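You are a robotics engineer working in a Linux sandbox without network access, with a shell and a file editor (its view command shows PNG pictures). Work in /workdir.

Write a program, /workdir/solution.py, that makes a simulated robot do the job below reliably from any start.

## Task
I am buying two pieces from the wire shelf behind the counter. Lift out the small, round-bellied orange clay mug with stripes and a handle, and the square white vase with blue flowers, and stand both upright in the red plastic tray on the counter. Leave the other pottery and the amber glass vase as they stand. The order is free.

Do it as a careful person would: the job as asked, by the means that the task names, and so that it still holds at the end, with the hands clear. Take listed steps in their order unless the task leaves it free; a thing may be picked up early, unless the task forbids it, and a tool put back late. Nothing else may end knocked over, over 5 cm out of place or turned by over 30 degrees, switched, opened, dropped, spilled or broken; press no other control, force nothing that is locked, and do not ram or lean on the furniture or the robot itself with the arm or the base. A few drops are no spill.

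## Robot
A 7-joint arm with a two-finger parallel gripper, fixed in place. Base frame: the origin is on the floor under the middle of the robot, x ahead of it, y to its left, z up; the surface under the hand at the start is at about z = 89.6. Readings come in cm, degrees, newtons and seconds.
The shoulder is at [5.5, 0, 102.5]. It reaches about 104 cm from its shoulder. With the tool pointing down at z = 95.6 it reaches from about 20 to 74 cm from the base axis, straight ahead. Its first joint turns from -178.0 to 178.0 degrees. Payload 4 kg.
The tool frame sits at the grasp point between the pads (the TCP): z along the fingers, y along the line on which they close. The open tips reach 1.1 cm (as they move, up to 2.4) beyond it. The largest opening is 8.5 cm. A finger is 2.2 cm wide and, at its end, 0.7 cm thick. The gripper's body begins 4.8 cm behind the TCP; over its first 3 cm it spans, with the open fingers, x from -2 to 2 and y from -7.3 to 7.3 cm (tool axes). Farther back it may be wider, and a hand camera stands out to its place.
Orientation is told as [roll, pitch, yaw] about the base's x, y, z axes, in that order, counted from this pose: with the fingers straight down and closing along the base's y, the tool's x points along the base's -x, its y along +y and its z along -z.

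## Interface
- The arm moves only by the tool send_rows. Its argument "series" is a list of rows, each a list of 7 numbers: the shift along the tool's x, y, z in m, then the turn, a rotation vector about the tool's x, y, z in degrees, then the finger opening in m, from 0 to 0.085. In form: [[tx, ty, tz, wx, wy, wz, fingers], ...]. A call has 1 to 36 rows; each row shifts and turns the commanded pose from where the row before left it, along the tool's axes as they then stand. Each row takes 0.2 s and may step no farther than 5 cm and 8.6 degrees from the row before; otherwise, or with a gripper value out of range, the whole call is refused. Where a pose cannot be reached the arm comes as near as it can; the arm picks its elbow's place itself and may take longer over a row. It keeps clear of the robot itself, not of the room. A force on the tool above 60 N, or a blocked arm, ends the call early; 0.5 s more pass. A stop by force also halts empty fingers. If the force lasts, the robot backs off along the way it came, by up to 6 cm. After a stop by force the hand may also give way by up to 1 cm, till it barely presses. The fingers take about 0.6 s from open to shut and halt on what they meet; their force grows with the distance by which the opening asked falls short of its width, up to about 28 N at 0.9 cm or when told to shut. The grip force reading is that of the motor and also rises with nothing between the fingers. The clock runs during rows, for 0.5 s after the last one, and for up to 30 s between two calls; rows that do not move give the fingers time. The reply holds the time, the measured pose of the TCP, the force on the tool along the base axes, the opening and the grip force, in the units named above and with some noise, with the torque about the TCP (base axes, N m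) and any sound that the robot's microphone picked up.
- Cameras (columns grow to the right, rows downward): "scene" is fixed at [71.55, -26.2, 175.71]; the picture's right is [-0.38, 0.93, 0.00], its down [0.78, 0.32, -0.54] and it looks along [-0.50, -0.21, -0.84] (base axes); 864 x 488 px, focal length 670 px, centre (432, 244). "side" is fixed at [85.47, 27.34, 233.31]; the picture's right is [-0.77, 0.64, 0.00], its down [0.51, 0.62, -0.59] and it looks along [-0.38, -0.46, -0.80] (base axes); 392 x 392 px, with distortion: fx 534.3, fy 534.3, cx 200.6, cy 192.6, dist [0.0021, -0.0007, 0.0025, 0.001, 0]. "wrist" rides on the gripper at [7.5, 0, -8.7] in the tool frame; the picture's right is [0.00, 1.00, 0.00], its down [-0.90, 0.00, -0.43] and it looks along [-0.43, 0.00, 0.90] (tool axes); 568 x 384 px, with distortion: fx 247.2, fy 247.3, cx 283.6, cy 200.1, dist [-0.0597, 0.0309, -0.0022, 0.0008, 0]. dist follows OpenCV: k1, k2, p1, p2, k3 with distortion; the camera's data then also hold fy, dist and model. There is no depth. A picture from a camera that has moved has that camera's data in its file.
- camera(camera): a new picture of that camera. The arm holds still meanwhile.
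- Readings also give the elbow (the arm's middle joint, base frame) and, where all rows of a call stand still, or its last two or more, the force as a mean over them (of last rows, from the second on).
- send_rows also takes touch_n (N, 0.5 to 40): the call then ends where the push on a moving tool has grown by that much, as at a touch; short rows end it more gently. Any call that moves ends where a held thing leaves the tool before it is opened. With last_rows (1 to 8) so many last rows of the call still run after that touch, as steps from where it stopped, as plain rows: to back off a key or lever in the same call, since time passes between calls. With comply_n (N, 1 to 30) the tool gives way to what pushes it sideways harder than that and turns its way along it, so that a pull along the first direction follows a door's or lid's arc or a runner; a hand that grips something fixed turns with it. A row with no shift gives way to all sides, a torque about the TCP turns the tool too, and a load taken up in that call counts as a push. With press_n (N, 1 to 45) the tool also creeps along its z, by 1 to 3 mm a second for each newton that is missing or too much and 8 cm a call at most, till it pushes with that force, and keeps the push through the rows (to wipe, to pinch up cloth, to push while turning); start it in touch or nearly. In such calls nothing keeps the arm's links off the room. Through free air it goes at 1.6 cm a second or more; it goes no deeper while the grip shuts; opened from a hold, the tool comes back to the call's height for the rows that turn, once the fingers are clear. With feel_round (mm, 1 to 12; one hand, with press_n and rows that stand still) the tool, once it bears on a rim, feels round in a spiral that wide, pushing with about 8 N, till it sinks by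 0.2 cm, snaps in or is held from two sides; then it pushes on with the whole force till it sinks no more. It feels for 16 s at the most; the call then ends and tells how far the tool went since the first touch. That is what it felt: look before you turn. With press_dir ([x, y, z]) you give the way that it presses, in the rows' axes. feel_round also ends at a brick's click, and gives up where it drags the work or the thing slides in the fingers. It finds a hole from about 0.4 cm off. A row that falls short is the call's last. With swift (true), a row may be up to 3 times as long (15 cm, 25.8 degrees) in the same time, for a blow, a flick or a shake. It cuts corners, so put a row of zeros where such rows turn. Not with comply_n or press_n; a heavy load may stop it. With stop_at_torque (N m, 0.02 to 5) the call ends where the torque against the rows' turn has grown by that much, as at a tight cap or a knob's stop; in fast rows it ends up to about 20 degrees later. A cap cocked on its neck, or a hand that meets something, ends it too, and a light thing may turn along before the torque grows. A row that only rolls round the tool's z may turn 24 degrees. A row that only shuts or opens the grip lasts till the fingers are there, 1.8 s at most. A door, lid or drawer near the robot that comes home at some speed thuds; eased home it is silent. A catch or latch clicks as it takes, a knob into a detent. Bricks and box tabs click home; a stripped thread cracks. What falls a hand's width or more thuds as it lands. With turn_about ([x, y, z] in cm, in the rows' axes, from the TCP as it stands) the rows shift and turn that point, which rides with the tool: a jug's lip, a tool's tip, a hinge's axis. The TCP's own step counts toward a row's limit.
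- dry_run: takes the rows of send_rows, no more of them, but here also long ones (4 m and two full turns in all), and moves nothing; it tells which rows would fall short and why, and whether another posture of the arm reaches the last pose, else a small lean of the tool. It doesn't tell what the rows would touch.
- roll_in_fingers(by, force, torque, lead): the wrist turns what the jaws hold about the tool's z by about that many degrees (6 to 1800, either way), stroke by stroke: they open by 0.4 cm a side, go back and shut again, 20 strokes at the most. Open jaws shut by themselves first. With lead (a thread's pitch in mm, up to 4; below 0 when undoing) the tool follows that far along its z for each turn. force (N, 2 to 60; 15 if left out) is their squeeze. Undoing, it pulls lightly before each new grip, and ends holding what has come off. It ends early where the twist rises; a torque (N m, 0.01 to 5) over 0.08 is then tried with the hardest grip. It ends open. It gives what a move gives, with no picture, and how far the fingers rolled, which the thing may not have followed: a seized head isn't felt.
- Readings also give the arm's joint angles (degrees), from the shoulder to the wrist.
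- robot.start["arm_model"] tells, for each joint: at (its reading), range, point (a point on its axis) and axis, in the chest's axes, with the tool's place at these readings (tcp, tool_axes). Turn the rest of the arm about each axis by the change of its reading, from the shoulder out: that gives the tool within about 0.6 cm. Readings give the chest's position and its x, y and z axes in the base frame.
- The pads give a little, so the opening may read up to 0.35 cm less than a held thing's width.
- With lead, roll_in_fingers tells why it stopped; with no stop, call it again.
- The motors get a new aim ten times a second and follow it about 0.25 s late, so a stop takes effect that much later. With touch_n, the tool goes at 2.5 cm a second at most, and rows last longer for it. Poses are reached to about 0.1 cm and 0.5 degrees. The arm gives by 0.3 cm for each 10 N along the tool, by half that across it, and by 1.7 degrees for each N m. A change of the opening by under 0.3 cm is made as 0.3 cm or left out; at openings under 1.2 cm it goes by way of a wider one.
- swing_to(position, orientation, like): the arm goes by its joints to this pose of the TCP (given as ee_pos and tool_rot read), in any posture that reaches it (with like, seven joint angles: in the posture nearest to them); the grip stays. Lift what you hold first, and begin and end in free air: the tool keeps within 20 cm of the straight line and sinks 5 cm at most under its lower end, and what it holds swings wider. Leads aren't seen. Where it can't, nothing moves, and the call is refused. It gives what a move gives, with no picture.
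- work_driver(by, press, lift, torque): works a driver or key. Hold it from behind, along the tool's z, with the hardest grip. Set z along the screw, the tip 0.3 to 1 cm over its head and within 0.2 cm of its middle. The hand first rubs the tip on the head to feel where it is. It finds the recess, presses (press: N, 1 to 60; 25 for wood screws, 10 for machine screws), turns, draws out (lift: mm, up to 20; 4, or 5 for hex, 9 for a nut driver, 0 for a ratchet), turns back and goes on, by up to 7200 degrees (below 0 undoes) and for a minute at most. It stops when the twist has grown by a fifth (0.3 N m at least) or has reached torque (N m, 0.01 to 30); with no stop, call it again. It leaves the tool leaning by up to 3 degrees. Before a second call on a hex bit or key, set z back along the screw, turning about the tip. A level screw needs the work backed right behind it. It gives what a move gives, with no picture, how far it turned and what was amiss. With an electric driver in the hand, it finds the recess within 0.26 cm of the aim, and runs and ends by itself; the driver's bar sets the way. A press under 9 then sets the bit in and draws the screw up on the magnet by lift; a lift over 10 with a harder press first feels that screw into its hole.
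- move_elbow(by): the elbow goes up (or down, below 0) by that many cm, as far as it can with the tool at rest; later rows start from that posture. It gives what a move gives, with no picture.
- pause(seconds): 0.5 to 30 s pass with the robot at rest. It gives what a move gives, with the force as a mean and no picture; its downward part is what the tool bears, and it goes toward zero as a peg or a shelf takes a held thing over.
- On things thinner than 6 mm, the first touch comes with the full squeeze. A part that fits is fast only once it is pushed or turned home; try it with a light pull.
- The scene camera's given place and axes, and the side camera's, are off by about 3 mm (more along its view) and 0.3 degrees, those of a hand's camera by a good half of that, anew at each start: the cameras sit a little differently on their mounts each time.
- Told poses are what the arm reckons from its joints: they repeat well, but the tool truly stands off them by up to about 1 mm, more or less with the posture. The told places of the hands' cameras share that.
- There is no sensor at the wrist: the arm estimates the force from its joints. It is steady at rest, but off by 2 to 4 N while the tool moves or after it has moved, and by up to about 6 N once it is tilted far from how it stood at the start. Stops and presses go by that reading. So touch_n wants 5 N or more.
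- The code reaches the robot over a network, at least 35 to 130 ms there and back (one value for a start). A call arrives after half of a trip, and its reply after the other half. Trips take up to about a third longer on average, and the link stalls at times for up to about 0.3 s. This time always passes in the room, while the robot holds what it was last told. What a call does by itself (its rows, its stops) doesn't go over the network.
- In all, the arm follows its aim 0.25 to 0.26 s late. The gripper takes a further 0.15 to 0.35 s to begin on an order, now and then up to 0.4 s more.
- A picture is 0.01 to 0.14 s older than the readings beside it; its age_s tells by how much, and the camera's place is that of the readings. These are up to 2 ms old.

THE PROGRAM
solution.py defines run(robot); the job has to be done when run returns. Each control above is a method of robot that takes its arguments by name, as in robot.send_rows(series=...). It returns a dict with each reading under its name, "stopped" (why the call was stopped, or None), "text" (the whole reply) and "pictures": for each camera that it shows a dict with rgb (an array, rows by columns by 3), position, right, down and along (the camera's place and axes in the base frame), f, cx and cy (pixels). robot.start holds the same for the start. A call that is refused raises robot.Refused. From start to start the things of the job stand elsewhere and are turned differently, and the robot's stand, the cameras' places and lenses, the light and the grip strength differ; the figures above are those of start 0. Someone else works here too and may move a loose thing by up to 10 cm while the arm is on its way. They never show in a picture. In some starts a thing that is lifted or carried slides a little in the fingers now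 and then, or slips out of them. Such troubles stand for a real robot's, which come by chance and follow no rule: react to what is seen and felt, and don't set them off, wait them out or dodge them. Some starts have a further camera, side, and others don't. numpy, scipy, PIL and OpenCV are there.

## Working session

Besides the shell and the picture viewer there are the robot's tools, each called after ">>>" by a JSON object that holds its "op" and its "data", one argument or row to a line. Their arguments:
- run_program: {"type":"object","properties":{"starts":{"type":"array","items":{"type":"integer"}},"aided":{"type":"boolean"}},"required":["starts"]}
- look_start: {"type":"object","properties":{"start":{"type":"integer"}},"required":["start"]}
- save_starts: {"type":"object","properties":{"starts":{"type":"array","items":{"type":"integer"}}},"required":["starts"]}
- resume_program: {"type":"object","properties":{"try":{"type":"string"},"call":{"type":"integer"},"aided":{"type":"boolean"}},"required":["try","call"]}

Start 0 reads:
time: 0.0
ee_pos: [3.84, -37.41, 110.07]
tool_rot: [0.0, 0.0, 0.0]
ft_force: [0.0, 0.0, 0.0]
moment: [0.0, 0.0, 0.0]
gripper_width: 8.52
grasp_force: 0.0
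joint angles: [-93.5, 8.5, 0.0, 87.1, 0.0, 84.4, -86.5]
elbow: [5.09, -6.2, 144.1]
chest position: [-0.01, -0.01, 102.48]
chest axes: [[1.0, -0.0003, 0.0], [0.0003, 1.0, 0.0], [0.0, 0.0, 1.0]]
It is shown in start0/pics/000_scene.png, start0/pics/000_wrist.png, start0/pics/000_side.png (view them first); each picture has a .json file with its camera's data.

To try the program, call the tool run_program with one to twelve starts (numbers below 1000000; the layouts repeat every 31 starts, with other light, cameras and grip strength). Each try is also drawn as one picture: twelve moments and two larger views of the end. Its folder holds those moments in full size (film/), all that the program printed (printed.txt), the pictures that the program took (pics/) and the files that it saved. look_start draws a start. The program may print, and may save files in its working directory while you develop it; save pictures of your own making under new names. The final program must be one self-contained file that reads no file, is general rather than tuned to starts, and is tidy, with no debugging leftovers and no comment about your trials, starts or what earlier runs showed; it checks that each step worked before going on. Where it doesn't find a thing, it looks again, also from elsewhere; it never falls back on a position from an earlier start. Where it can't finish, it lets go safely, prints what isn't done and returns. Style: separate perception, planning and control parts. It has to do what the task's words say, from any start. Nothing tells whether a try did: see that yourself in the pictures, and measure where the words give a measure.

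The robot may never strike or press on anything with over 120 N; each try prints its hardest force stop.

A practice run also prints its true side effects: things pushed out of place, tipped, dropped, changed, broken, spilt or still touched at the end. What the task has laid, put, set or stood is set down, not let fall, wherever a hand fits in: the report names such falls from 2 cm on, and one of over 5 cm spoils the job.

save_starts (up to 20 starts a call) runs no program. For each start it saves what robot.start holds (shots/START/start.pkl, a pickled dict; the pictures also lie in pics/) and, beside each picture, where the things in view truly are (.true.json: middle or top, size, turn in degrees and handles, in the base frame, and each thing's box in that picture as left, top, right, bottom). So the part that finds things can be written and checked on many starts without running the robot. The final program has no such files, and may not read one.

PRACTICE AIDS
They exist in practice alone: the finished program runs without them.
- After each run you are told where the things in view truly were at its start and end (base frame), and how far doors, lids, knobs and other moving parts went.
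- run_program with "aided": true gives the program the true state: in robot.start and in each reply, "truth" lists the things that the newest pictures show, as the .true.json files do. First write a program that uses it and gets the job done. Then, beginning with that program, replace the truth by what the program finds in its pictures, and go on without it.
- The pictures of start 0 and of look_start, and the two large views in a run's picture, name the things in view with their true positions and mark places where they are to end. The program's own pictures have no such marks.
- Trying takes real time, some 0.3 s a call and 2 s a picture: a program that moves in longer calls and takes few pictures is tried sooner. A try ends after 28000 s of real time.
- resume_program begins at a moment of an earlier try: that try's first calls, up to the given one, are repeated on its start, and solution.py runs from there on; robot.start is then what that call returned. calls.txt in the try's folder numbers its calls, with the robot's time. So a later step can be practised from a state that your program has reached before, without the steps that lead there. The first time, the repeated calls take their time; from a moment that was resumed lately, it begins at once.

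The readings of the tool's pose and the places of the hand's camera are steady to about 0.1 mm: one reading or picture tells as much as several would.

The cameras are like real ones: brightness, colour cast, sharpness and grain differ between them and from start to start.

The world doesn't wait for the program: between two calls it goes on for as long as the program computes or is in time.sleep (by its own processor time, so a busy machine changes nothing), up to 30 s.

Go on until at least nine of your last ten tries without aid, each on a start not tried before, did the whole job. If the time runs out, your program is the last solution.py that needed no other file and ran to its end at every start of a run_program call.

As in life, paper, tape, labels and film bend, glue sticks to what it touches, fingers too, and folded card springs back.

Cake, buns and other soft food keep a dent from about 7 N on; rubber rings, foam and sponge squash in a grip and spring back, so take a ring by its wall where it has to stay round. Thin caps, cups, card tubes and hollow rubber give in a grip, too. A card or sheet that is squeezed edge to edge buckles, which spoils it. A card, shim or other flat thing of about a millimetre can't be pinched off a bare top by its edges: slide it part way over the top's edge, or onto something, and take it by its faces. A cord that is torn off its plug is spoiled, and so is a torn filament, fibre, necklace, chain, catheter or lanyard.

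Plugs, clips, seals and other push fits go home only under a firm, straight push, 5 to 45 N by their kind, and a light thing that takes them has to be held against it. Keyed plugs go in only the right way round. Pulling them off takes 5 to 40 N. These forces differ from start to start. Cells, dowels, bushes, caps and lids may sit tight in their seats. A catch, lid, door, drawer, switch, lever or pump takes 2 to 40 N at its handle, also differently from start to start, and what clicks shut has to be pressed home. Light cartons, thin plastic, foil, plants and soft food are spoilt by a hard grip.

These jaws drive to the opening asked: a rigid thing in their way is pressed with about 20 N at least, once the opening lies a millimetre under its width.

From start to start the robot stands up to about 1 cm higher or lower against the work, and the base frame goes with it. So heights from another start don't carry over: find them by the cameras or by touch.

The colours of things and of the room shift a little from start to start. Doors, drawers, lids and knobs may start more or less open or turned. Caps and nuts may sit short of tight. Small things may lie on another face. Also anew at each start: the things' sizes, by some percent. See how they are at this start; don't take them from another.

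```bash
cd /workdir; ls -laR . | head -50; for f in start0/pics/*.json; do echo $f; cat $f; echo; done; nproc; free -g; python3 -c "import cv2, scipy, numpy; print(cv2.__version__, scipy.__version__, numpy.__version__)"; pip list 2>/dev/null
```

```text
.:
total 16
drwxr-xr-x  4 agent agent 4096 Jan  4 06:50 .
drwxr-xr-x 22 root  root  4096 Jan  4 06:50 ..
drwxr-xr-x  2 agent agent 4096 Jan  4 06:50 pics
drwxr-xr-x  3 agent agent 4096 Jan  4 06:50 start0

./pics:
total 8
drwxr-xr-x 2 agent agent 4096 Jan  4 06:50 .
drwxr-xr-x 4 agent agent 4096 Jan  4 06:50 ..

./start0:
total 12
drwxr-xr-x 3 agent agent 4096 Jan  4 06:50 .
drwxr-xr-x 4 agent agent 4096 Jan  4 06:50 ..
drwxr-xr-x 2 agent agent 4096 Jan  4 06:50 pics

./start0/pics:
total 1288
drwxr-xr-x 2 agent agent   4096 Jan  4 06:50 .
drwxr-xr-x 3 agent agent   4096 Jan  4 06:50 ..
-rw-r--r-- 1 agent agent    196 Jan  1  1970 000_scene.json
-rw-r--r-- 1 agent agent 709338 Jan  1  1970 000_scene.png
-rw-r--r-- 1 agent agent    271 Jan  1  1970 000_side.json
-rw-r--r-- 1 agent agent 306139 Jan  1  1970 000_side.png
-rw-r--r-- 1 agent agent    275 Jan  1  1970 000_wrist.json
-rw-r--r-- 1 agent agent 278063 Jan  1  1970 000_wrist.png
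start0/pics/000_scene.json
{"position": [71.55, -26.2, 175.71], "right": [-0.3779, 0.9258, 0.0], "down": [0.7764, 0.3169, -0.5448], "along": [-0.5044, -0.2059, -0.8386], "f": 670.4, "cx": 432.0, "cy": 244.0, "age_s": 0.056}
start0/pics/000_side.json
{"position": [85.47, 27.34, 233.31], "right": [-0.7725, 0.635, 0.0], "down": [0.5108, 0.6215, -0.594], "along": [-0.3772, -0.4589, -0.8045], "f": 534.3, "cx": 200.6, "cy": 192.6, "fy": 534.3, "dist": [0.0021, -0.0007, 0.0025, 0.001, 0], "model": "radial", "age_s": 0.045}
start0/pics/000_wrist.json
{"position": [-3.68, -37.44, 118.87], "right": [0.0012, 1.0, -0.0008], "down": [0.9017, -0.0008, 0.4322], "along": [0.4322, -0.0012, -0.9017], "f": 247.2, "cx": 283.6, "cy": 200.1, "fy": 247.3, "dist": [-0.0597, 0.0309, -0.0022, 0.0008, 0], "model": "radial", "age_s": 0.034}
2
               total        used        free      shared  buff/cache   available
Mem:               3           0           3           0           0           3
Swap:              0           0           0
4.12.0 1.16.1 2.3.5
```

View /workdir/start0/pics/000_scene.png

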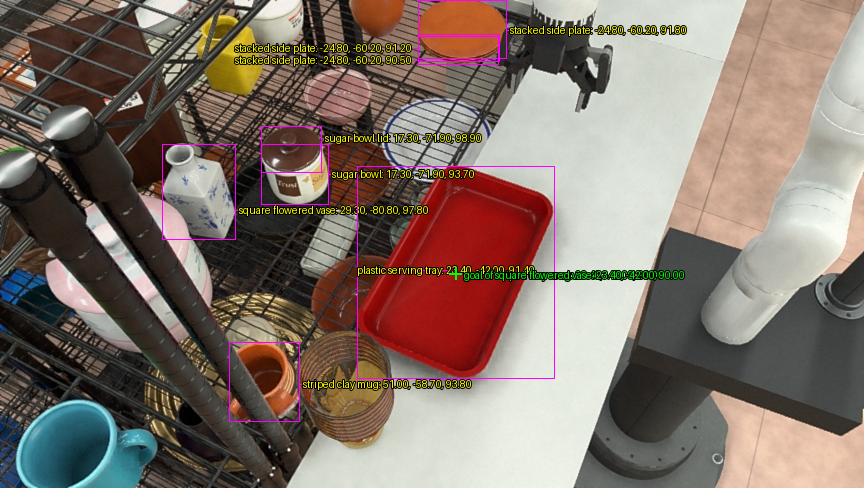

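View /workdir/start0/pics/000_wrist.png

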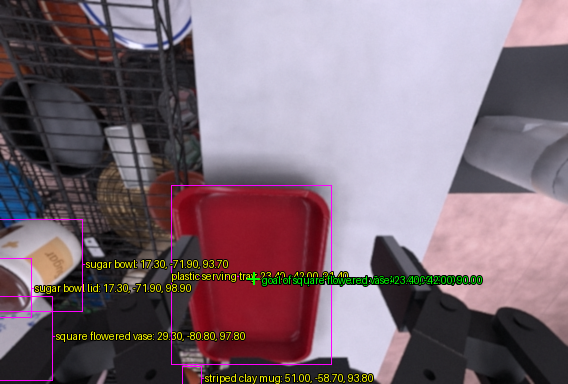

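View /workdir/start0/pics/000_side.png

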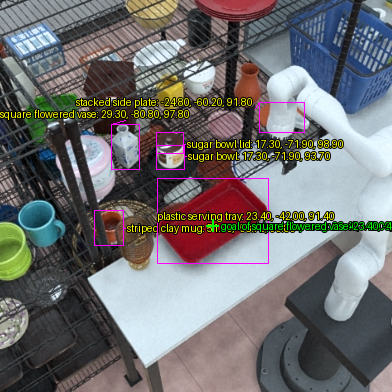

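>>> {"op": "save_starts", "data": {
  "starts": [0,1,2,3,4,5,6,7,8,9,10,11,12,13,14,15,16,17,18,19]
}}

```text
shots/0: start.pkl, pics/000_scene.true.json, pics/000_wrist.true.json, pics/000_side.true.json
shots/1: start.pkl, pics/000_scene.true.json, pics/000_wrist.true.json, pics/000_side.true.json
shots/2: start.pkl, pics/000_scene.true.json, pics/000_wrist.true.json, pics/000_side.true.json
shots/3: start.pkl, pics/000_scene.true.json, pics/000_wrist.true.json, pics/000_side.true.json
shots/4: start.pkl, pics/000_scene.true.json, pics/000_wrist.true.json, pics/000_side.true.json
shots/5: start.pkl, pics/000_scene.true.json, pics/000_wrist.true.json, pics/000_side.true.json
shots/6: start.pkl, pics/000_scene.true.json, pics/000_wrist.true.json, pics/000_side.true.json
shots/7: start.pkl, pics/000_scene.true.json, pics/000_wrist.true.json, pics/000_side.true.json
shots/8: start.pkl, pics/000_scene.true.json, pics/000_wrist.true.json, pics/000_side.true.json
shots/9: start.pkl, pics/000_scene.true.json, pics/000_wrist.true.json, pics/000_side.true.json
shots/10: start.pkl, pics/000_scene.true.json, pics/000_wrist.true.json, pics/000_side.true.json
shots/11: start.pkl, pics/000_scene.true.json, pics/000_wrist.true.json, pics/000_side.true.json
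shots/12: start.pkl, pics/000_scene.true.json, pics/000_wrist.true.json, pics/000_side.true.json
shots/13: start.pkl, pics/000_scene.true.json, pics/000_wrist.true.json, pics/000_side.true.json
shots/14: start.pkl, pics/000_scene.true.json, pics/000_wrist.true.json, pics/000_side.true.json
shots/15: start.pkl, pics/000_scene.true.json, pics/000_wrist.true.json, pics/000_side.true.json
shots/16: start.pkl, pics/000_scene.true.json, pics/000_wrist.true.json, pics/000_side.true.json
shots/17: start.pkl, pics/000_scene.true.json, pics/000_wrist.true.json, pics/000_side.true.json
shots/18: start.pkl, pics/000_scene.true.json, pics/000_wrist.true.json, pics/000_side.true.json
shots/19: start.pkl, pics/000_scene.true.json, pics/000_wrist.true.json, pics/000_side.true.json
```

```bash
cd /workdir; ls -R shots | head -40
```

```text
shots:
0
1
10
11
12
13
14
15
16
17
18
19
2
3
4
5
6
7
8
9

shots/0:
pics
start.pkl

shots/0/pics:
000_scene.json
000_scene.png
000_scene.true.json
000_side.json
000_side.png
000_side.true.json
000_wrist.json
000_wrist.png
000_wrist.true.json

shots/1:
pics
start.pkl
```

```bash
cd /workdir; cat shots/0/pics/000_scene.true.json; echo; cat shots/0/pics/000_side.true.json; echo; python3 -c "
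import pickle, numpy as np
s=pickle.load(open('shots/0/start.pkl','rb'))
for k,v in s.items():
    if k=='pictures':
        for c,p in v.items():
            print(c,{kk:(vv.shape if kk=='rgb' else vv) for kk,vv in p.items()})
    else: print(k,repr(v))
"
```

```text
{"time_s": 0.0, "things": [{"name": "striped clay mug", "centre": [51.0, -58.7, 93.8], "size": [10.4, 8.7, 8.4], "yaw": -8.0, "tilt": 0, "foot_top_z": [89.5, 98.0], "box": [229, 342, 299, 421]}, {"name": "red tray", "top": [23.4, -42.0, 90.0], "size": [29.4, 15.6], "yaw": 178.0}, {"name": "square flowered vase", "centre": [29.3, -80.8, 97.8], "size": [6.5, 6.5, 16.4], "yaw": -167.0, "tilt": 0, "foot_top_z": [89.5, 106.0], "box": [162, 144, 235, 239]}, {"name": "plastic serving tray", "centre": [23.4, -42.0, 91.4], "size": [31.7, 18.0, 3.7], "yaw": 178.0, "tilt": 0, "foot_top_z": [89.5, 93.2], "box": [357, 166, 554, 378]}, {"name": "sugar bowl lid", "centre": [17.3, -71.9, 98.9], "size": [9.1, 9.1, 3.0], "yaw": 177.0, "tilt": 0, "foot_top_z": [97.4, 100.4], "box": [261, 126, 321, 172]}, {"name": "sugar bowl", "centre": [17.3, -71.9, 93.7], "size": [9.2, 9.0, 8.4], "yaw": 177.0, "tilt": 0, "foot_top_z": [89.5, 97.9], "box": [261, 144, 328, 204]}, {"name": "stacked side plate", "centre": [-24.8, -60.2, 91.8], "size": [16.6, 16.6, 1.9], "yaw": 177.0, "tilt": 0, "foot_top_z": [90.8, 92.8], "box": [418, 0, 506, 58]}, {"name": "stacked side plate", "centre": [-24.8, -60.2, 91.2], "size": [16.6, 16.6, 1.9], "yaw": 177.0, "tilt": 0, "foot_top_z": [90.2, 92.1], "box": [418, 34, 499, 61]}, {"name": "stacked side plate", "centre": [-24.8, -60.2, 90.5], "size": [16.6, 16.6, 1.9], "yaw": 177.0, "tilt": 0, "foot_top_z": [89.5, 91.5], "box": [418, 36, 498, 64]}]}
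{"time_s": 0.0, "things": [{"name": "striped clay mug", "centre": [51.0, -58.7, 93.8], "size": [10.4, 8.7, 8.4], "yaw": -8.0, "tilt": 0, "foot_top_z": [89.5, 98.0], "box": [94, 210, 123, 245]}, {"name": "red tray", "top": [23.4, -42.0, 90.0], "size": [29.4, 15.6], "yaw": 178.0}, {"name": "square flowered vase", "centre": [29.3, -80.8, 97.8], "size": [6.5, 6.5, 16.4], "yaw": -167.0, "tilt": 0, "foot_top_z": [89.5, 106.0], "box": [111, 124, 139, 169]}, {"name": "plastic serving tray", "centre": [23.4, -42.0, 91.4], "size": [31.7, 18.0, 3.7], "yaw": 178.0, "tilt": 0, "foot_top_z": [89.5, 93.2], "box": [157, 178, 268, 263]}, {"name": "sugar bowl lid", "centre": [17.3, -71.9, 98.9], "size": [9.1, 9.1, 3.0], "yaw": 177.0, "tilt": 0, "foot_top_z": [97.4, 100.4], "box": [156, 132, 183, 153]}, {"name": "sugar bowl", "centre": [17.3, -71.9, 93.7], "size": [9.2, 9.0, 8.4], "yaw": 177.0, "tilt": 0, "foot_top_z": [89.5, 97.9], "box": [156, 145, 184, 169]}, {"name": "stacked side plate", "centre": [-24.8, -60.2, 91.8], "size": [16.6, 16.6, 1.9], "yaw": 177.0, "tilt": 0, "foot_top_z": [90.8, 92.8], "box": [259, 102, 304, 132]}, {"name": "stacked side plate", "centre": [-24.8, -60.2, 91.2], "size": [16.6, 16.6, 1.9], "yaw": 177.0, "tilt": 0, "foot_top_z": [90.2, 92.1]}, {"name": "stacked side plate", "centre": [-24.8, -60.2, 90.5], "size": [16.6, 16.6, 1.9], "yaw": 177.0, "tilt": 0, "foot_top_z": [89.5, 91.5]}]}
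stopped None
text 'time: 0.0\nee_pos: [3.84, -37.41, 110.07]\ntool_rot: [0.0, 0.0, 0.0]\nft_force: [0.0, 0.0, 0.0]\nmoment: [0.0, 0.0, 0.0]\ngripper_width: 8.52\ngrasp_force: 0.0\njoint angles: [-93.5, 8.5, 0.0, 87.1, 0.0, 84.4, -86.5]\nelbow: [5.09, -6.2, 144.1]\nchest position: [-0.01, -0.01, 102.48]\nchest axes: [[1.0, -0.0003, 0.0], [0.0003, 1.0, 0.0], [0.0, 0.0, 1.0]]'
time 0.0
ee_pos [3.84, -37.41, 110.07]
tool_rot [0.0, 0.0, 0.0]
ft_force [0.0, 0.0, 0.0]
moment [0.0, 0.0, 0.0]
gripper_width 8.52
grasp_force 0.0
joint angles [-93.5, 8.5, 0.0, 87.1, 0.0, 84.4, -86.5]
elbow [5.09, -6.2, 144.1]
chest position [-0.01, -0.01, 102.48]
chest axes [[1.0, -0.0003, 0.0], [0.0003, 1.0, 0.0], [0.0, 0.0, 1.0]]
scene {'position': array([ 71.55, -26.2 , 175.71]), 'right': array([-0.3779,  0.9258,  0.    ]), 'down': array([ 0.7764,  0.3169, -0.5448]), 'along': array([-0.5044, -0.2059, -0.8386]), 'f': 670.4, 'cx': 432.0, 'cy': 244.0, 'age_s': 0.056, 'rgb': (488, 864, 3)}
wrist {'position': array([ -3.68, -37.44, 118.87]), 'right': array([ 1.2e-03,  1.0e+00, -8.0e-04]), 'down': array([ 9.017e-01, -8.000e-04,  4.322e-01]), 'along': array([ 0.4322, -0.0012, -0.9017]), 'f': 247.2, 'cx': 283.6, 'cy': 200.1, 'fy': 247.3, 'dist': array([-0.0597,  0.0309, -0.0022,  0.0008,  0.    ]), 'model': 'radial', 'age_s': 0.034, 'rgb': (384, 568, 3)}
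side {'position': array([ 85.47,  27.34, 233.31]), 'right': array([-0.7725,  0.635 ,  0.    ]), 'down': array([ 0.5108,  0.6215, -0.594 ]), 'along': array([-0.3772, -0.4589, -0.8045]), 'f': 534.3, 'cx': 200.6, 'cy': 192.6, 'fy': 534.3, 'dist': array([ 0.0021, -0.0007,  0.0025,  0.001 ,  0.    ]), 'model': 'radial', 'age_s': 0.045, 'rgb': (392, 392, 3)}
arm_model {'at': [-93.5, 8.48, 0.04, 87.14, 0.0, 84.38, -86.49], 'range': [[-175.0, 175.0], [-126.0, 126.0], [-175.0, 175.0], [2.0, 145.0], [-175.0, 175.0], [-117.0, 117.0], [-175.0, 175.0]], 'point': [[6.0, 0.0, -12.84], [5.46, 0.03, 0.0], [4.64, -3.03, 20.81], [5.08, -6.16, 41.62], [4.44, -26.9, 39.57], [3.81, -37.43, 38.53], [3.82, -37.43, 21.79]], 'axis': [[0.0, 0.0, 1.0], [0.9981, -0.0611, 0.0], [0.009, 0.1472, -0.9891], [0.9981, -0.0618, -0.0001], [0.0615, 0.9933, 0.098], [0.9981, -0.0617, -0.0001], [0.0001, -0.0002, 1.0]], 'slides': [False, False, False, False, False, False, False], 'tcp': [3.82, -37.42, 7.58], 'tool_axes': [[-1.0, 0.0005, 0.0001], [0.0005, 1.0, 0.0002], [-0.0001, 0.0002, -1.0]]}
```

```bash
cd /workdir; mkdir -p dev/v; python3 -c "
import pickle, numpy as np, cv2
for g in range(0,20,4):
    ims=[]
    for i in range(g,g+4):
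        s=pickle.load(open(f'shots/{i}/start.pkl','rb'))
        im=s['pictures']['scene']['rgb'][...,::-1].copy()
        print(i,im.shape,s['pictures']['scene']['position'],s['pictures']['scene']['along'],s['pictures']['scene']['f'],s['ee_pos'],s['tool_rot'], s['pictures']['side']['position'], s['pictures']['side']['rgb'].shape,s['pictures']['wrist']['f'])
        im=cv2.resize(im,(864,488))
        cv2.putText(im,str(i),(800,40),0,1,(0,255,0),2)
        ims.append(im)
    cv2.imwrite(f'dev/v/scene{g}.png',np.vstack([np.hstack(ims[:2]),np.hstack(ims[2:])]))
"
```

```text
0 (488, 864, 3) [ 71.55 -26.2  175.71] [-0.5044 -0.2059 -0.8386] 670.4 [3.84, -37.41, 110.07] [0.0, 0.0, 0.0] [ 85.47  27.34 233.31] (392, 392, 3) 247.2
1 (488, 864, 3) [ 58.6  -28.83 160.34] [-0.4225  0.6559 -0.6256] 659.2 [2.5, 37.55, 113.42] [0.0, 0.0, 0.1] [  9.88   4.88 189.96] (392, 392, 3) 247.2
2 (488, 864, 3) [ 84.46 -30.65 149.94] [-0.5601  0.6251 -0.5436] 651.6 [11.14, 35.91, 117.51] [-0.1, 0.0, -0.1] [  20.87 -110.94  186.28] (392, 392, 3) 247.2
3 (488, 864, 3) [ 56.76 -23.33 165.62] [-0.3852  0.5237 -0.7599] 562.3 [7.74, 36.84, 116.82] [0.1, 0.0, 0.1] [ 30.87  27.78 186.99] (392, 392, 3) 247.2
4 (488, 864, 3) [ 58.34 -33.65 163.58] [-0.2896  0.6783 -0.6753] 567.6 [23.83, 29.04, 118.35] [-0.1, 0.0, -0.1] [ 11.62  26.85 187.1 ] (392, 392, 3) 247.2
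5 (488, 864, 3) [ 42.18 -41.65 165.49] [-0.1045  0.7203 -0.6857] 579.9 [10.47, 36.17, 115.08] [0.1, 0.0, 0.0] [  9.23  17.64 189.98] (392, 392, 3) 247.2
6 (488, 864, 3) [-33.01  62.5  149.58] [ 0.7641 -0.3289 -0.5549] 670.4 [44.97, 4.69, 109.67] [0.0, -0.1, 0.0] [1.9250e+01 8.0000e-02 1.8822e+02] (392, 392, 3) 247.2
7 (488, 864, 3) [-74.59  57.52 173.17] [ 0.821  -0.2224 -0.5259] 670.4 [39.68, 23.09, 115.5] [0.0, 0.0, 0.0] [ -0.68  30.88 192.32] (392, 392, 3) 247.2
8 (488, 864, 3) [ 81.77 -30.05 151.72] [-0.603   0.5862 -0.541 ] 670.4 [16.95, 33.51, 112.85] [0.0, 0.2, -0.2] [ 25.58  -7.61 186.91] (392, 392, 3) 247.2
9 (488, 864, 3) [ 47.99 -33.65 161.46] [-0.2013  0.7445 -0.6365] 580.3 [3.17, 37.48, 115.65] [0.1, 0.0, 0.0] [ 59.34 -92.57 206.45] (392, 392, 3) 247.2
10 (488, 864, 3) [ 55.34  -5.17 173.32] [-0.3771  0.5171 -0.7684] 670.4 [-6.88, 36.97, 112.41] [0.0, 0.0, 0.0] [-36.77  26.6  173.32] (392, 392, 3) 247.2
11 (488, 864, 3) [ 87.24 -57.   185.84] [-0.4827  0.5479 -0.6832] 670.4 [23.91, 29.02, 116.04] [0.0, 0.1, 0.1] [ 28.17  27.41 193.16] (392, 392, 3) 247.2
12 (488, 864, 3) [-22.41  51.54 172.2 ] [ 0.5655 -0.1954 -0.8013] 670.4 [39.72, 23.23, 114.83] [0.0, -0.1, 0.0] [ 51.67 -54.4  178.23] (392, 392, 3) 247.2
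13 (488, 864, 3) [-26.64  29.09 170.09] [ 0.6548 -0.0346 -0.755 ] 598.7 [43.16, 15.89, 116.69] [0.0, -0.1, 0.1] [-77.01  25.47 225.54] (392, 392, 3) 247.2
14 (488, 864, 3) [ 60.66 -21.82 150.89] [-0.4557  0.7033 -0.5456] 670.4 [6.11, 37.1, 117.9] [-0.1, 0.0, -0.1] [ 11.51  22.67 190.89] (392, 392, 3) 247.2
15 (488, 864, 3) [ 45.88 -36.12 148.54] [-0.2832  0.7957 -0.5353] 613.5 [20.67, 38.94, 112.02] [0.0, 0.2, 0.0] [-70.24  90.88 165.13] (392, 392, 3) 247.2
16 (488, 864, 3) [-27.32  35.26 168.38] [ 0.6871  0.0604 -0.7241] 670.4 [41.17, 10.88, 109.76] [0.0, 0.0, 0.0] [-109.77   32.03  182.78] (392, 392, 3) 247.2
17 (488, 864, 3) [ 56.09 -40.42 160.9 ] [-0.1662  0.7124 -0.6818] 629.7 [35.61, -12.14, 118.22] [0.0, 0.0, 0.0] [ 28.69   6.77 186.25] (392, 392, 3) 247.2
18 (488, 864, 3) [ 63.79 -21.86 168.  ] [-0.4005  0.5681 -0.7189] 560.2 [35.72, 11.9, 120.33] [0.0, 0.0, 0.0] [ 11.19  16.18 192.9 ] (392, 392, 3) 247.2
19 (488, 864, 3) [ -0.51 -79.65 179.38] [ 0.4722  0.6168 -0.6298] 670.4 [37.43, 3.89, 114.6] [0.0, 0.0, -0.1] [ 27.56   2.64 188.68] (392, 392, 3) 247.2
```

View /workdir/dev/v/scene0.png

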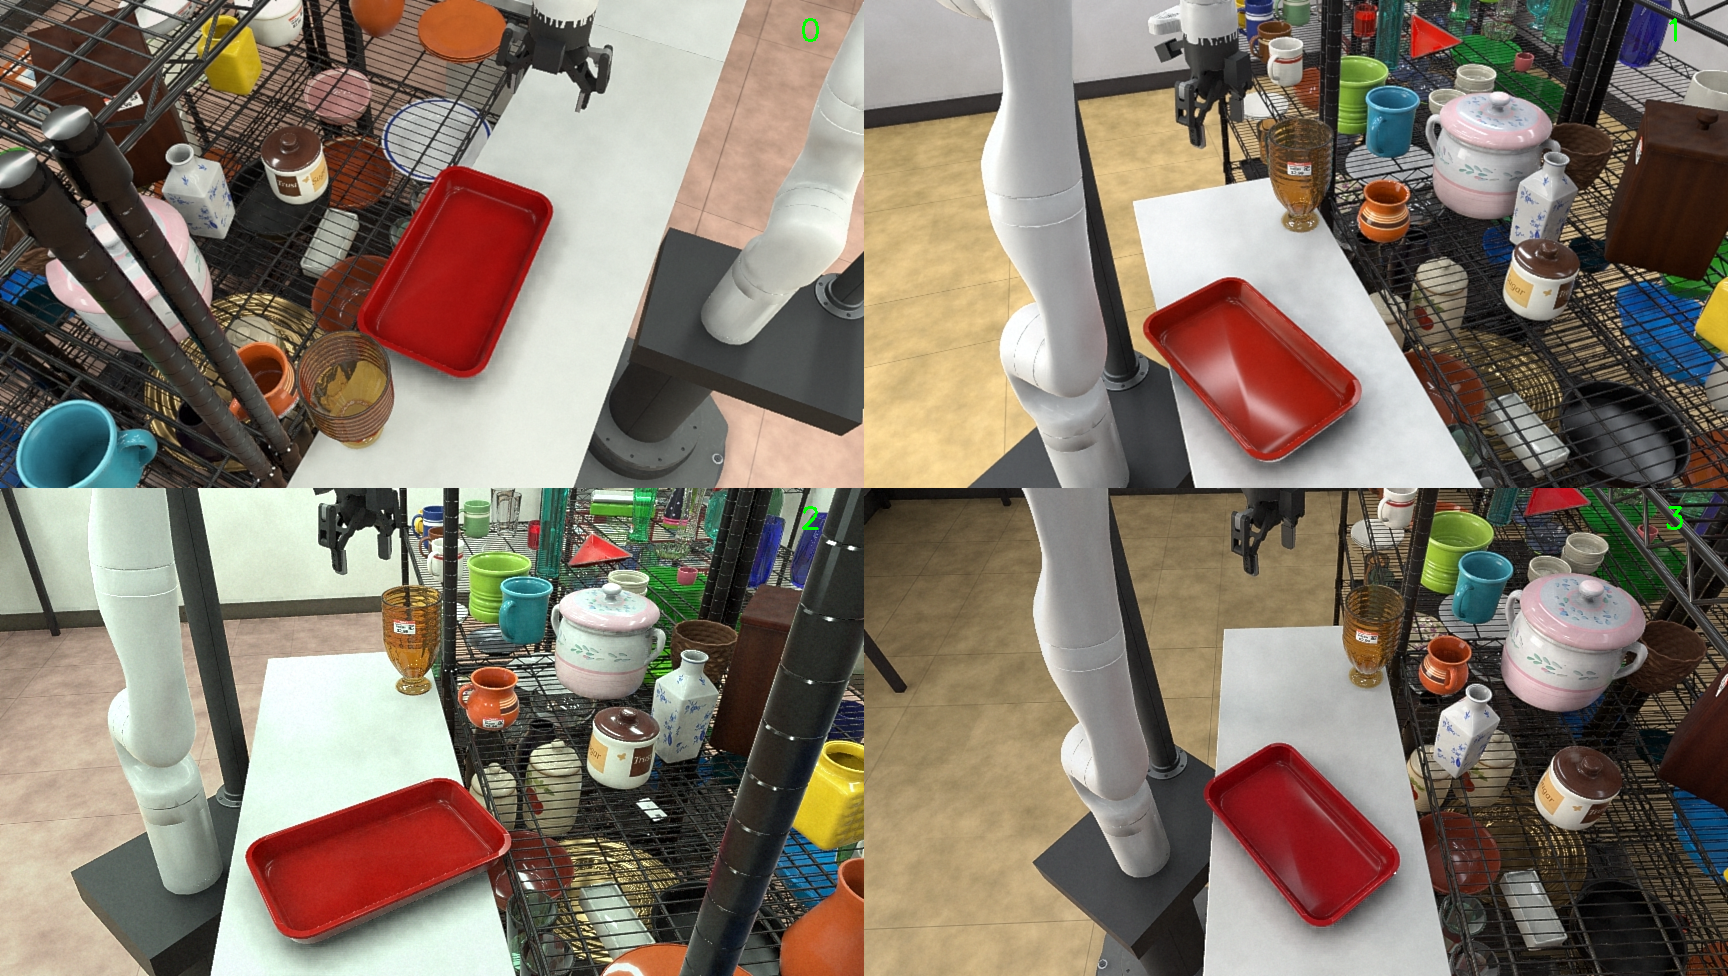

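View /workdir/dev/v/scene4.png

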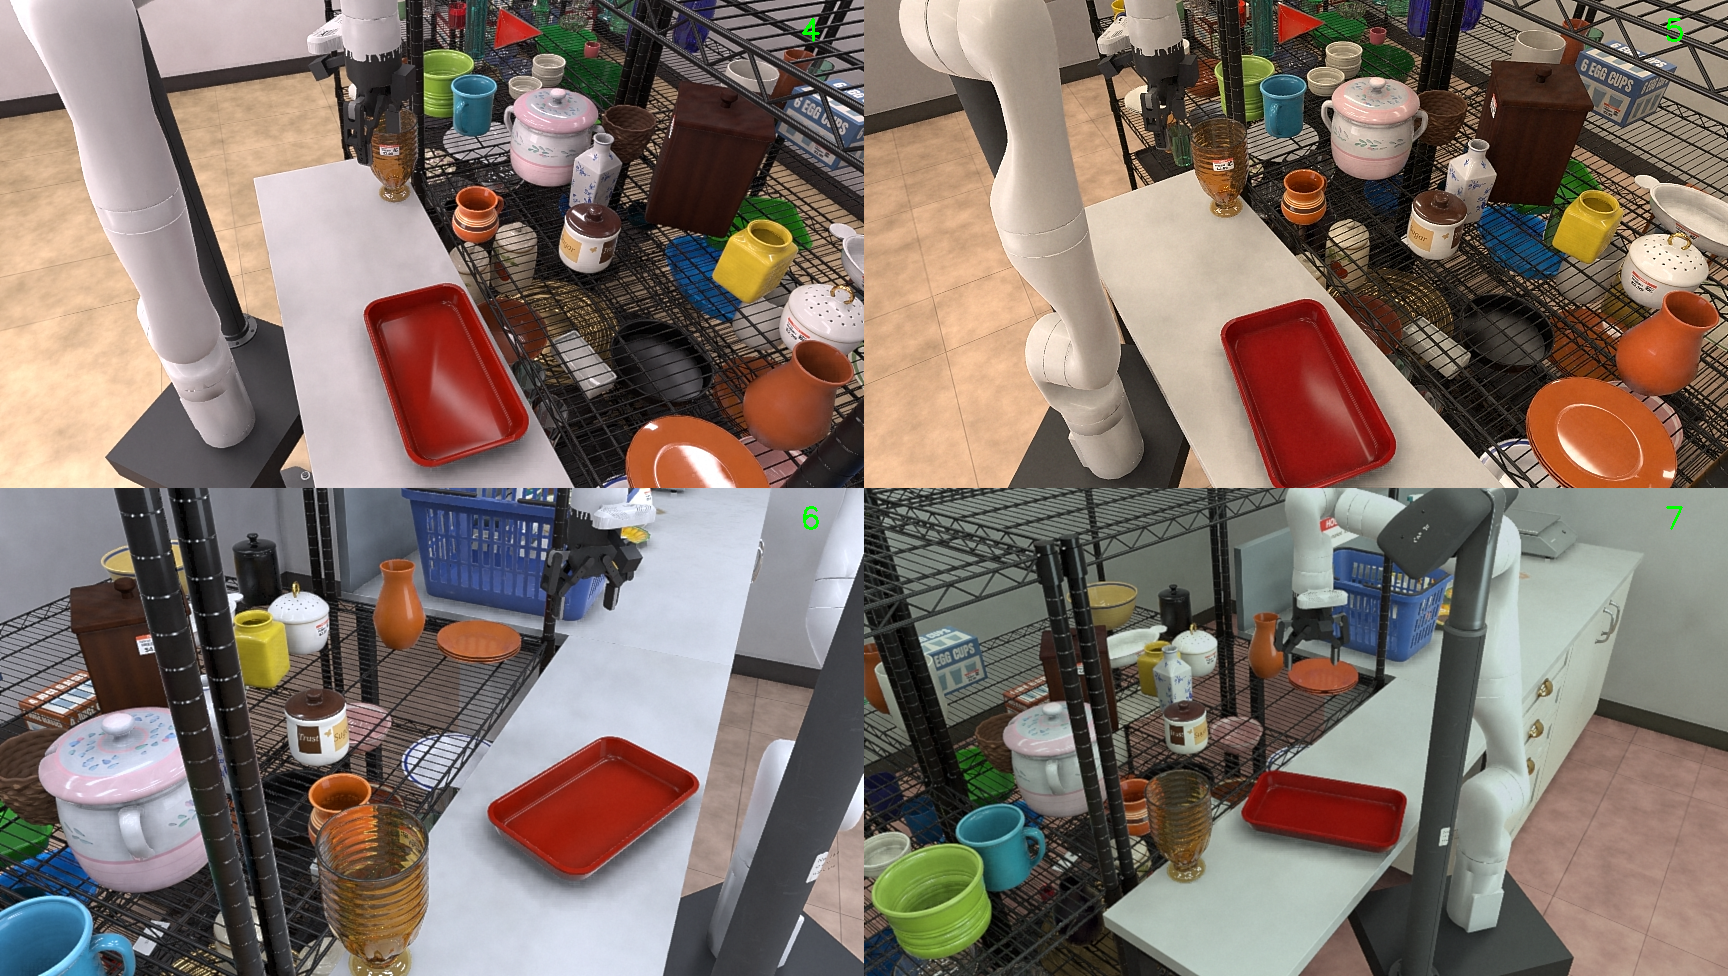

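View /workdir/dev/v/scene8.png

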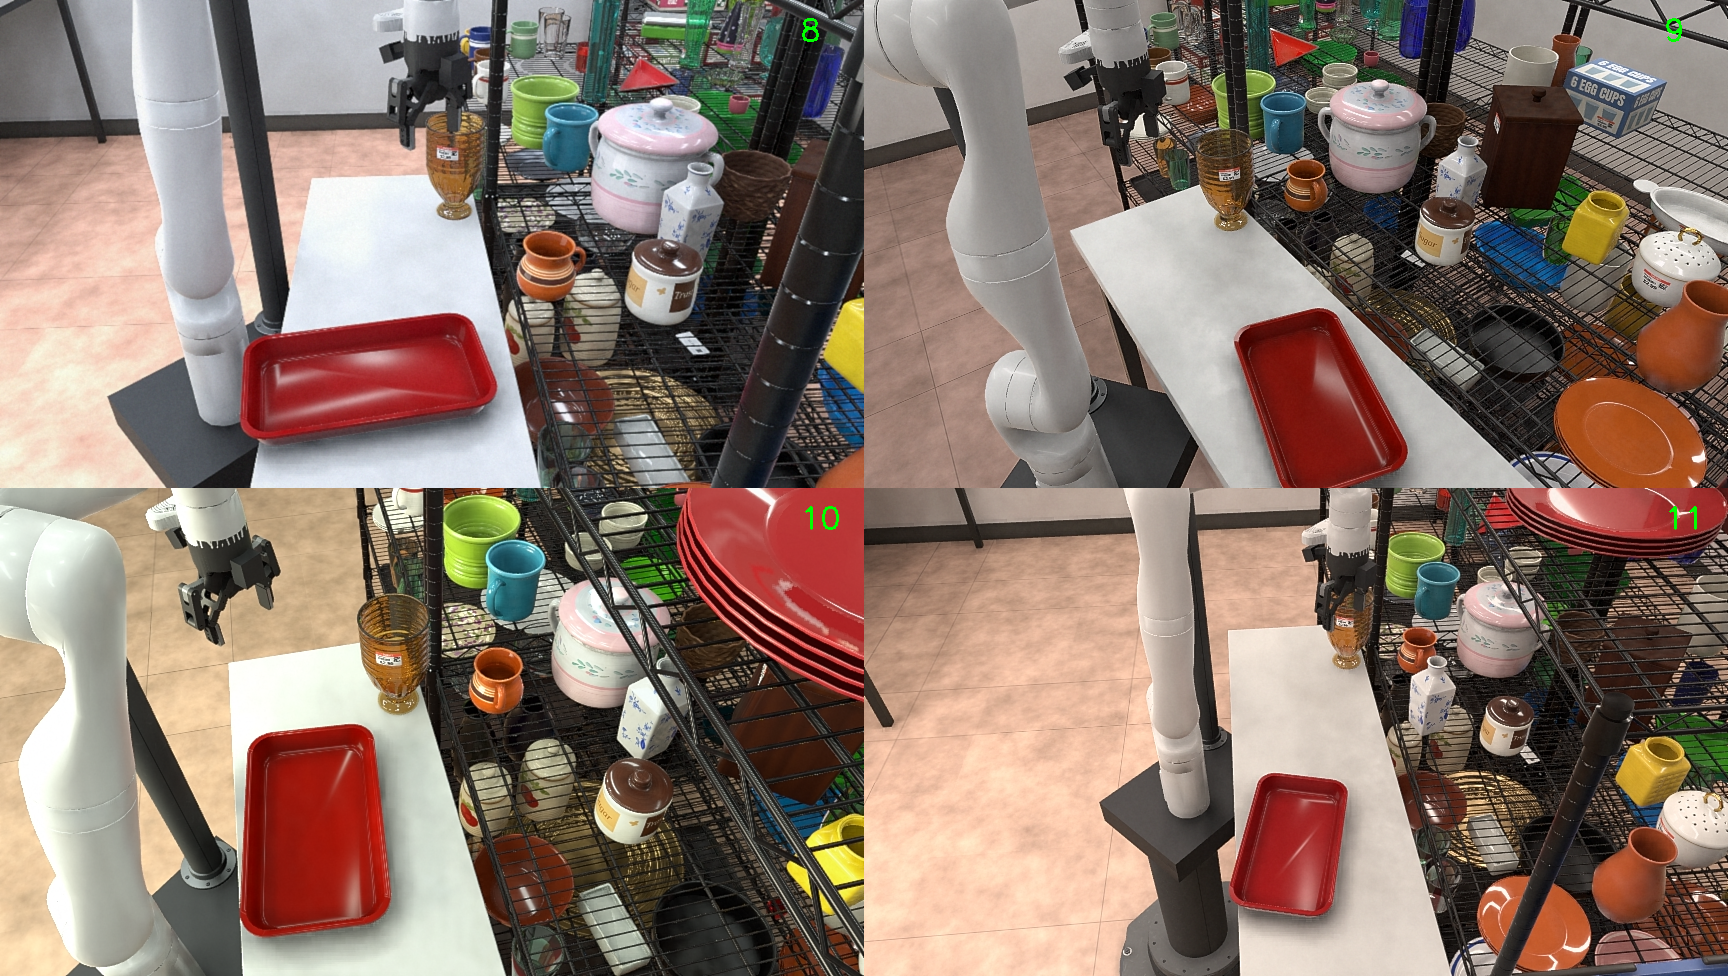

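View /workdir/dev/v/scene12.png

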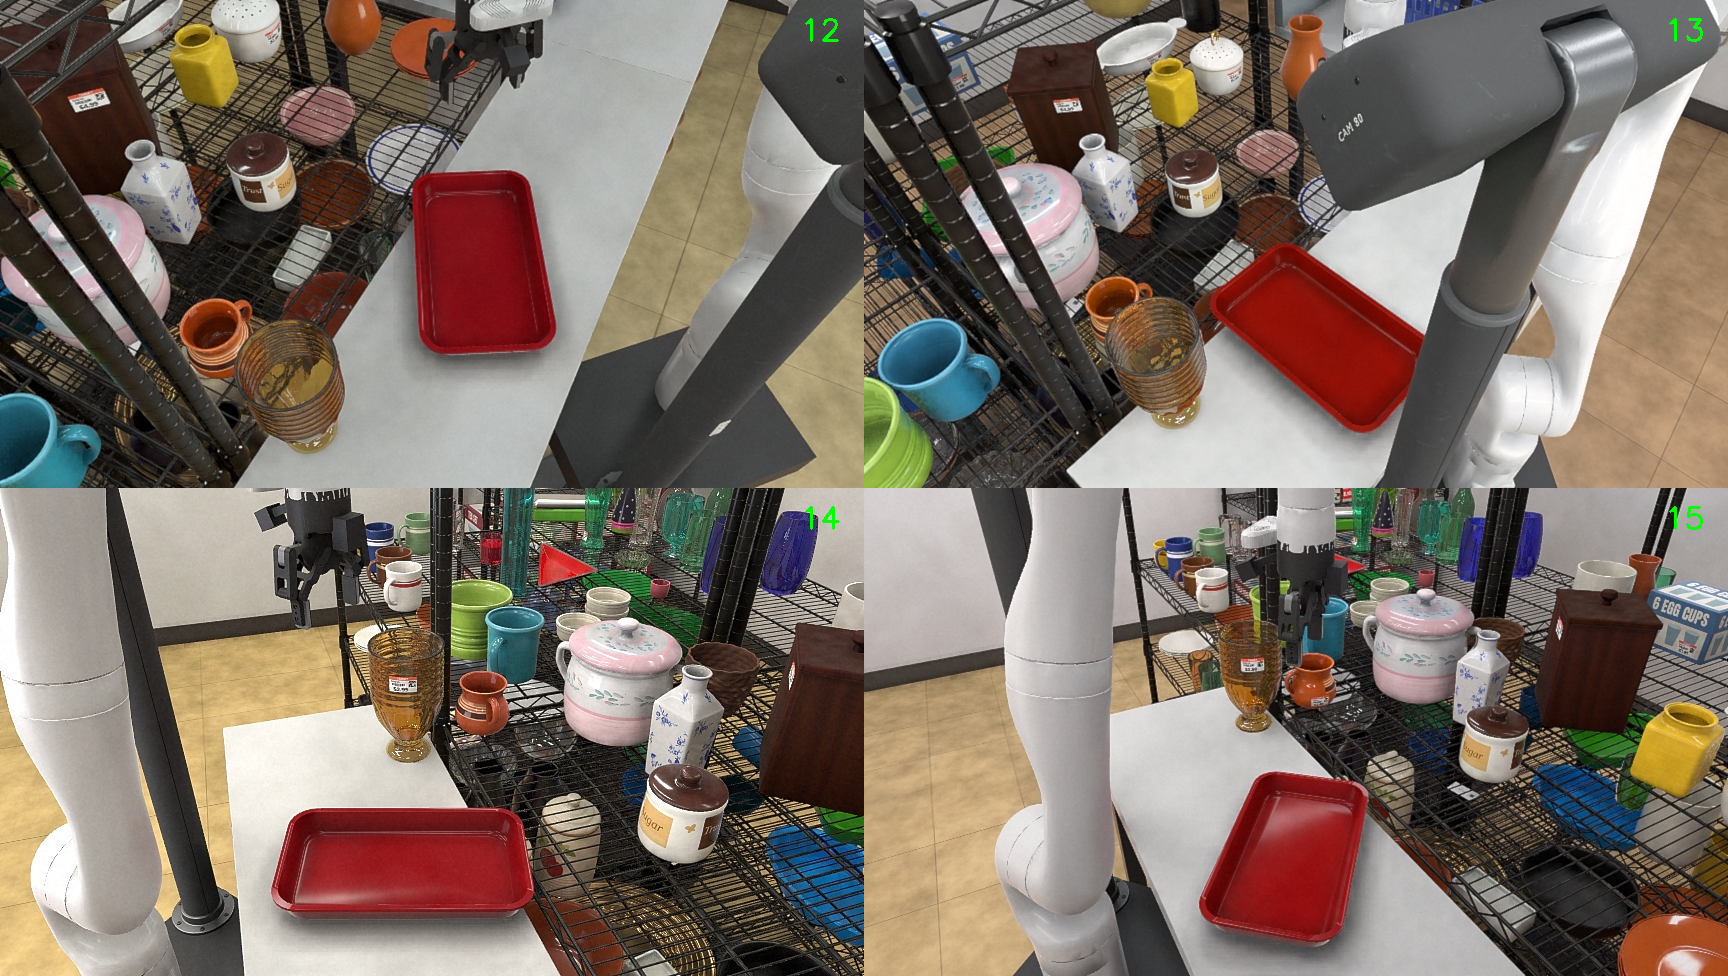

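View /workdir/dev/v/scene16.png

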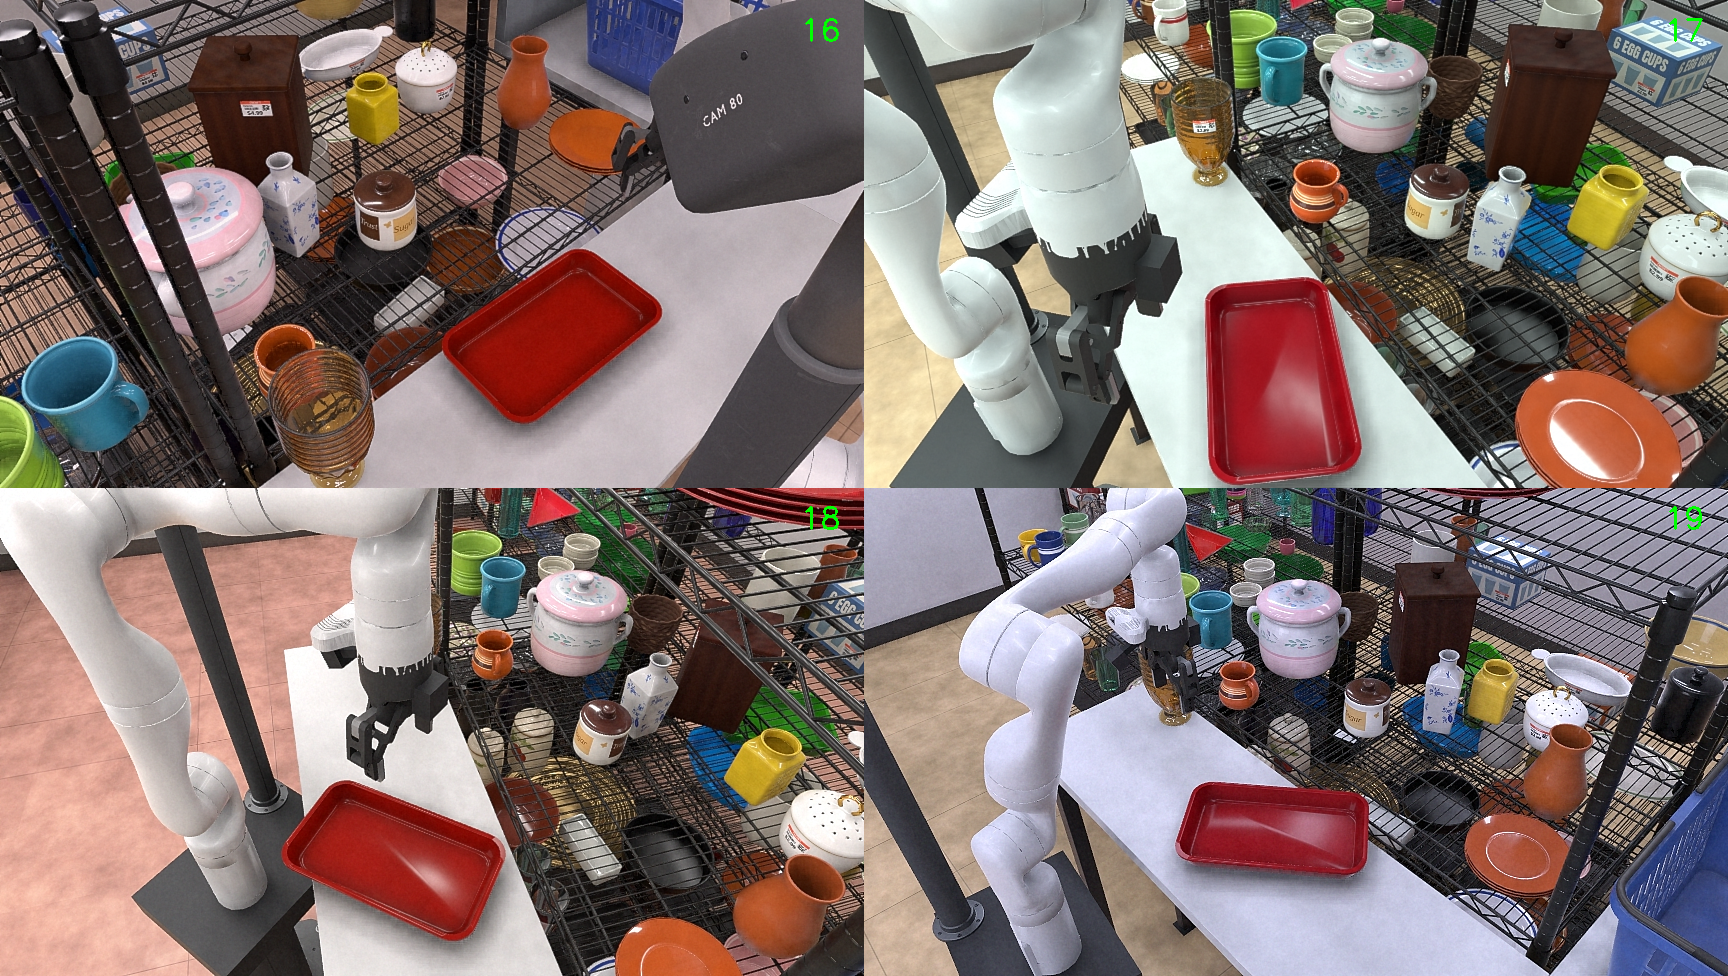

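```bash
cd /workdir; cat > dev/common.py <<'E'
import pickle, json, glob, numpy as np, cv2
def truth(i):
    T={}
    for f in glob.glob(f'/workdir/shots/{i}/pics/*.true.json'):
        for t in json.load(open(f))['things']:
            T.setdefault(t['name'],t)
    return T
def start(i): return pickle.load(open(f'/workdir/shots/{i}/start.pkl','rb'))
E
python3 -c "
import sys; sys.path.insert(0,'dev')
from common import *
names=set()
for i in range(20):
    T=truth(i); names|=set(T)
    sb=T['sugar bowl']; a=np.radians(sb['yaw']); R=np.array([[np.cos(a),np.sin(a)],[-np.sin(a),np.cos(a)]]); o=np.array(sb['centre'][:2])
    f=lambda p:np.round(R@(np.array(p[:2])-o),1)
    m=T['striped clay mug'];v=T.get('square flowered vase');t=T['plastic serving tray'];p=T.get('stacked side plate')
    w=lambda y:int((y-sb['yaw']+180)%360-180)
    print(i,'yaw',sb['yaw'],'z',sb['foot_top_z'],'sh',f([5.5,0]),'tcp',f(start(i)['ee_pos']),'mug',f(m['centre']),m['size'],w(m['yaw']),'vase',v and (f(v['centre']),v['size'],w(v['yaw'])%90),'tray',f(t['centre']),t['size'],w(t['yaw']),'pl',p and f(p['centre']))
print(names)
ims=[]
for i in range(20):
    im=start(i)['pictures']['side']['rgb'][...,::-1].copy(); cv2.putText(im,str(i),(10,30),0,1,(0,255,0),2); ims.append(im)
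cv2.imwrite('dev/v/side.png',np.vstack([np.hstack(ims[k:k+5]) for k in range(0,20,5)]))
ims=[]
for i in range(12):
    im=start(i)['pictures']['wrist']['rgb'][...,::-1].copy(); cv2.putText(im,str(i),(10,30),0,1,(0,255,0),2); ims.append(im)
cv2.imwrite('dev/v/wrist.png',np.vstack([np.hstack(ims[k:k+3]) for k in range(0,12,3)]))
"
```

```text
0 yaw 177.0 z [89.5, 97.9] sh [ 15.5 -71.2] tcp [ 15.2 -33.7] mug [-33.  -14.9] [10.4, 8.7, 8.4] 175 vase (array([-12.4,   8.3]), [6.5, 6.5, 16.4], 16) tray [ -4.5 -30.2] [31.7, 18.0, 3.7] 1 pl [42.7 -9.5]Traceback (most recent call last):
  File "<string>", line 7, in <module>
    sb=T['sugar bowl']; a=np.radians(sb['yaw']); R=np.array([[np.cos(a),np.sin(a)],[-np.sin(a),np.cos(a)]]); o=np.array(sb['centre'][:2])
       ~^^^^^^^^^^^^^^
KeyError: 'sugar bowl'
```

View /workdir/dev/v/side.png

```text
The path /workdir/dev/v/side.png does not exist. Please provide a valid path.
```

View /workdir/dev/v/wrist.png

```text
The path /workdir/dev/v/wrist.png does not exist. Please provide a valid path.
```

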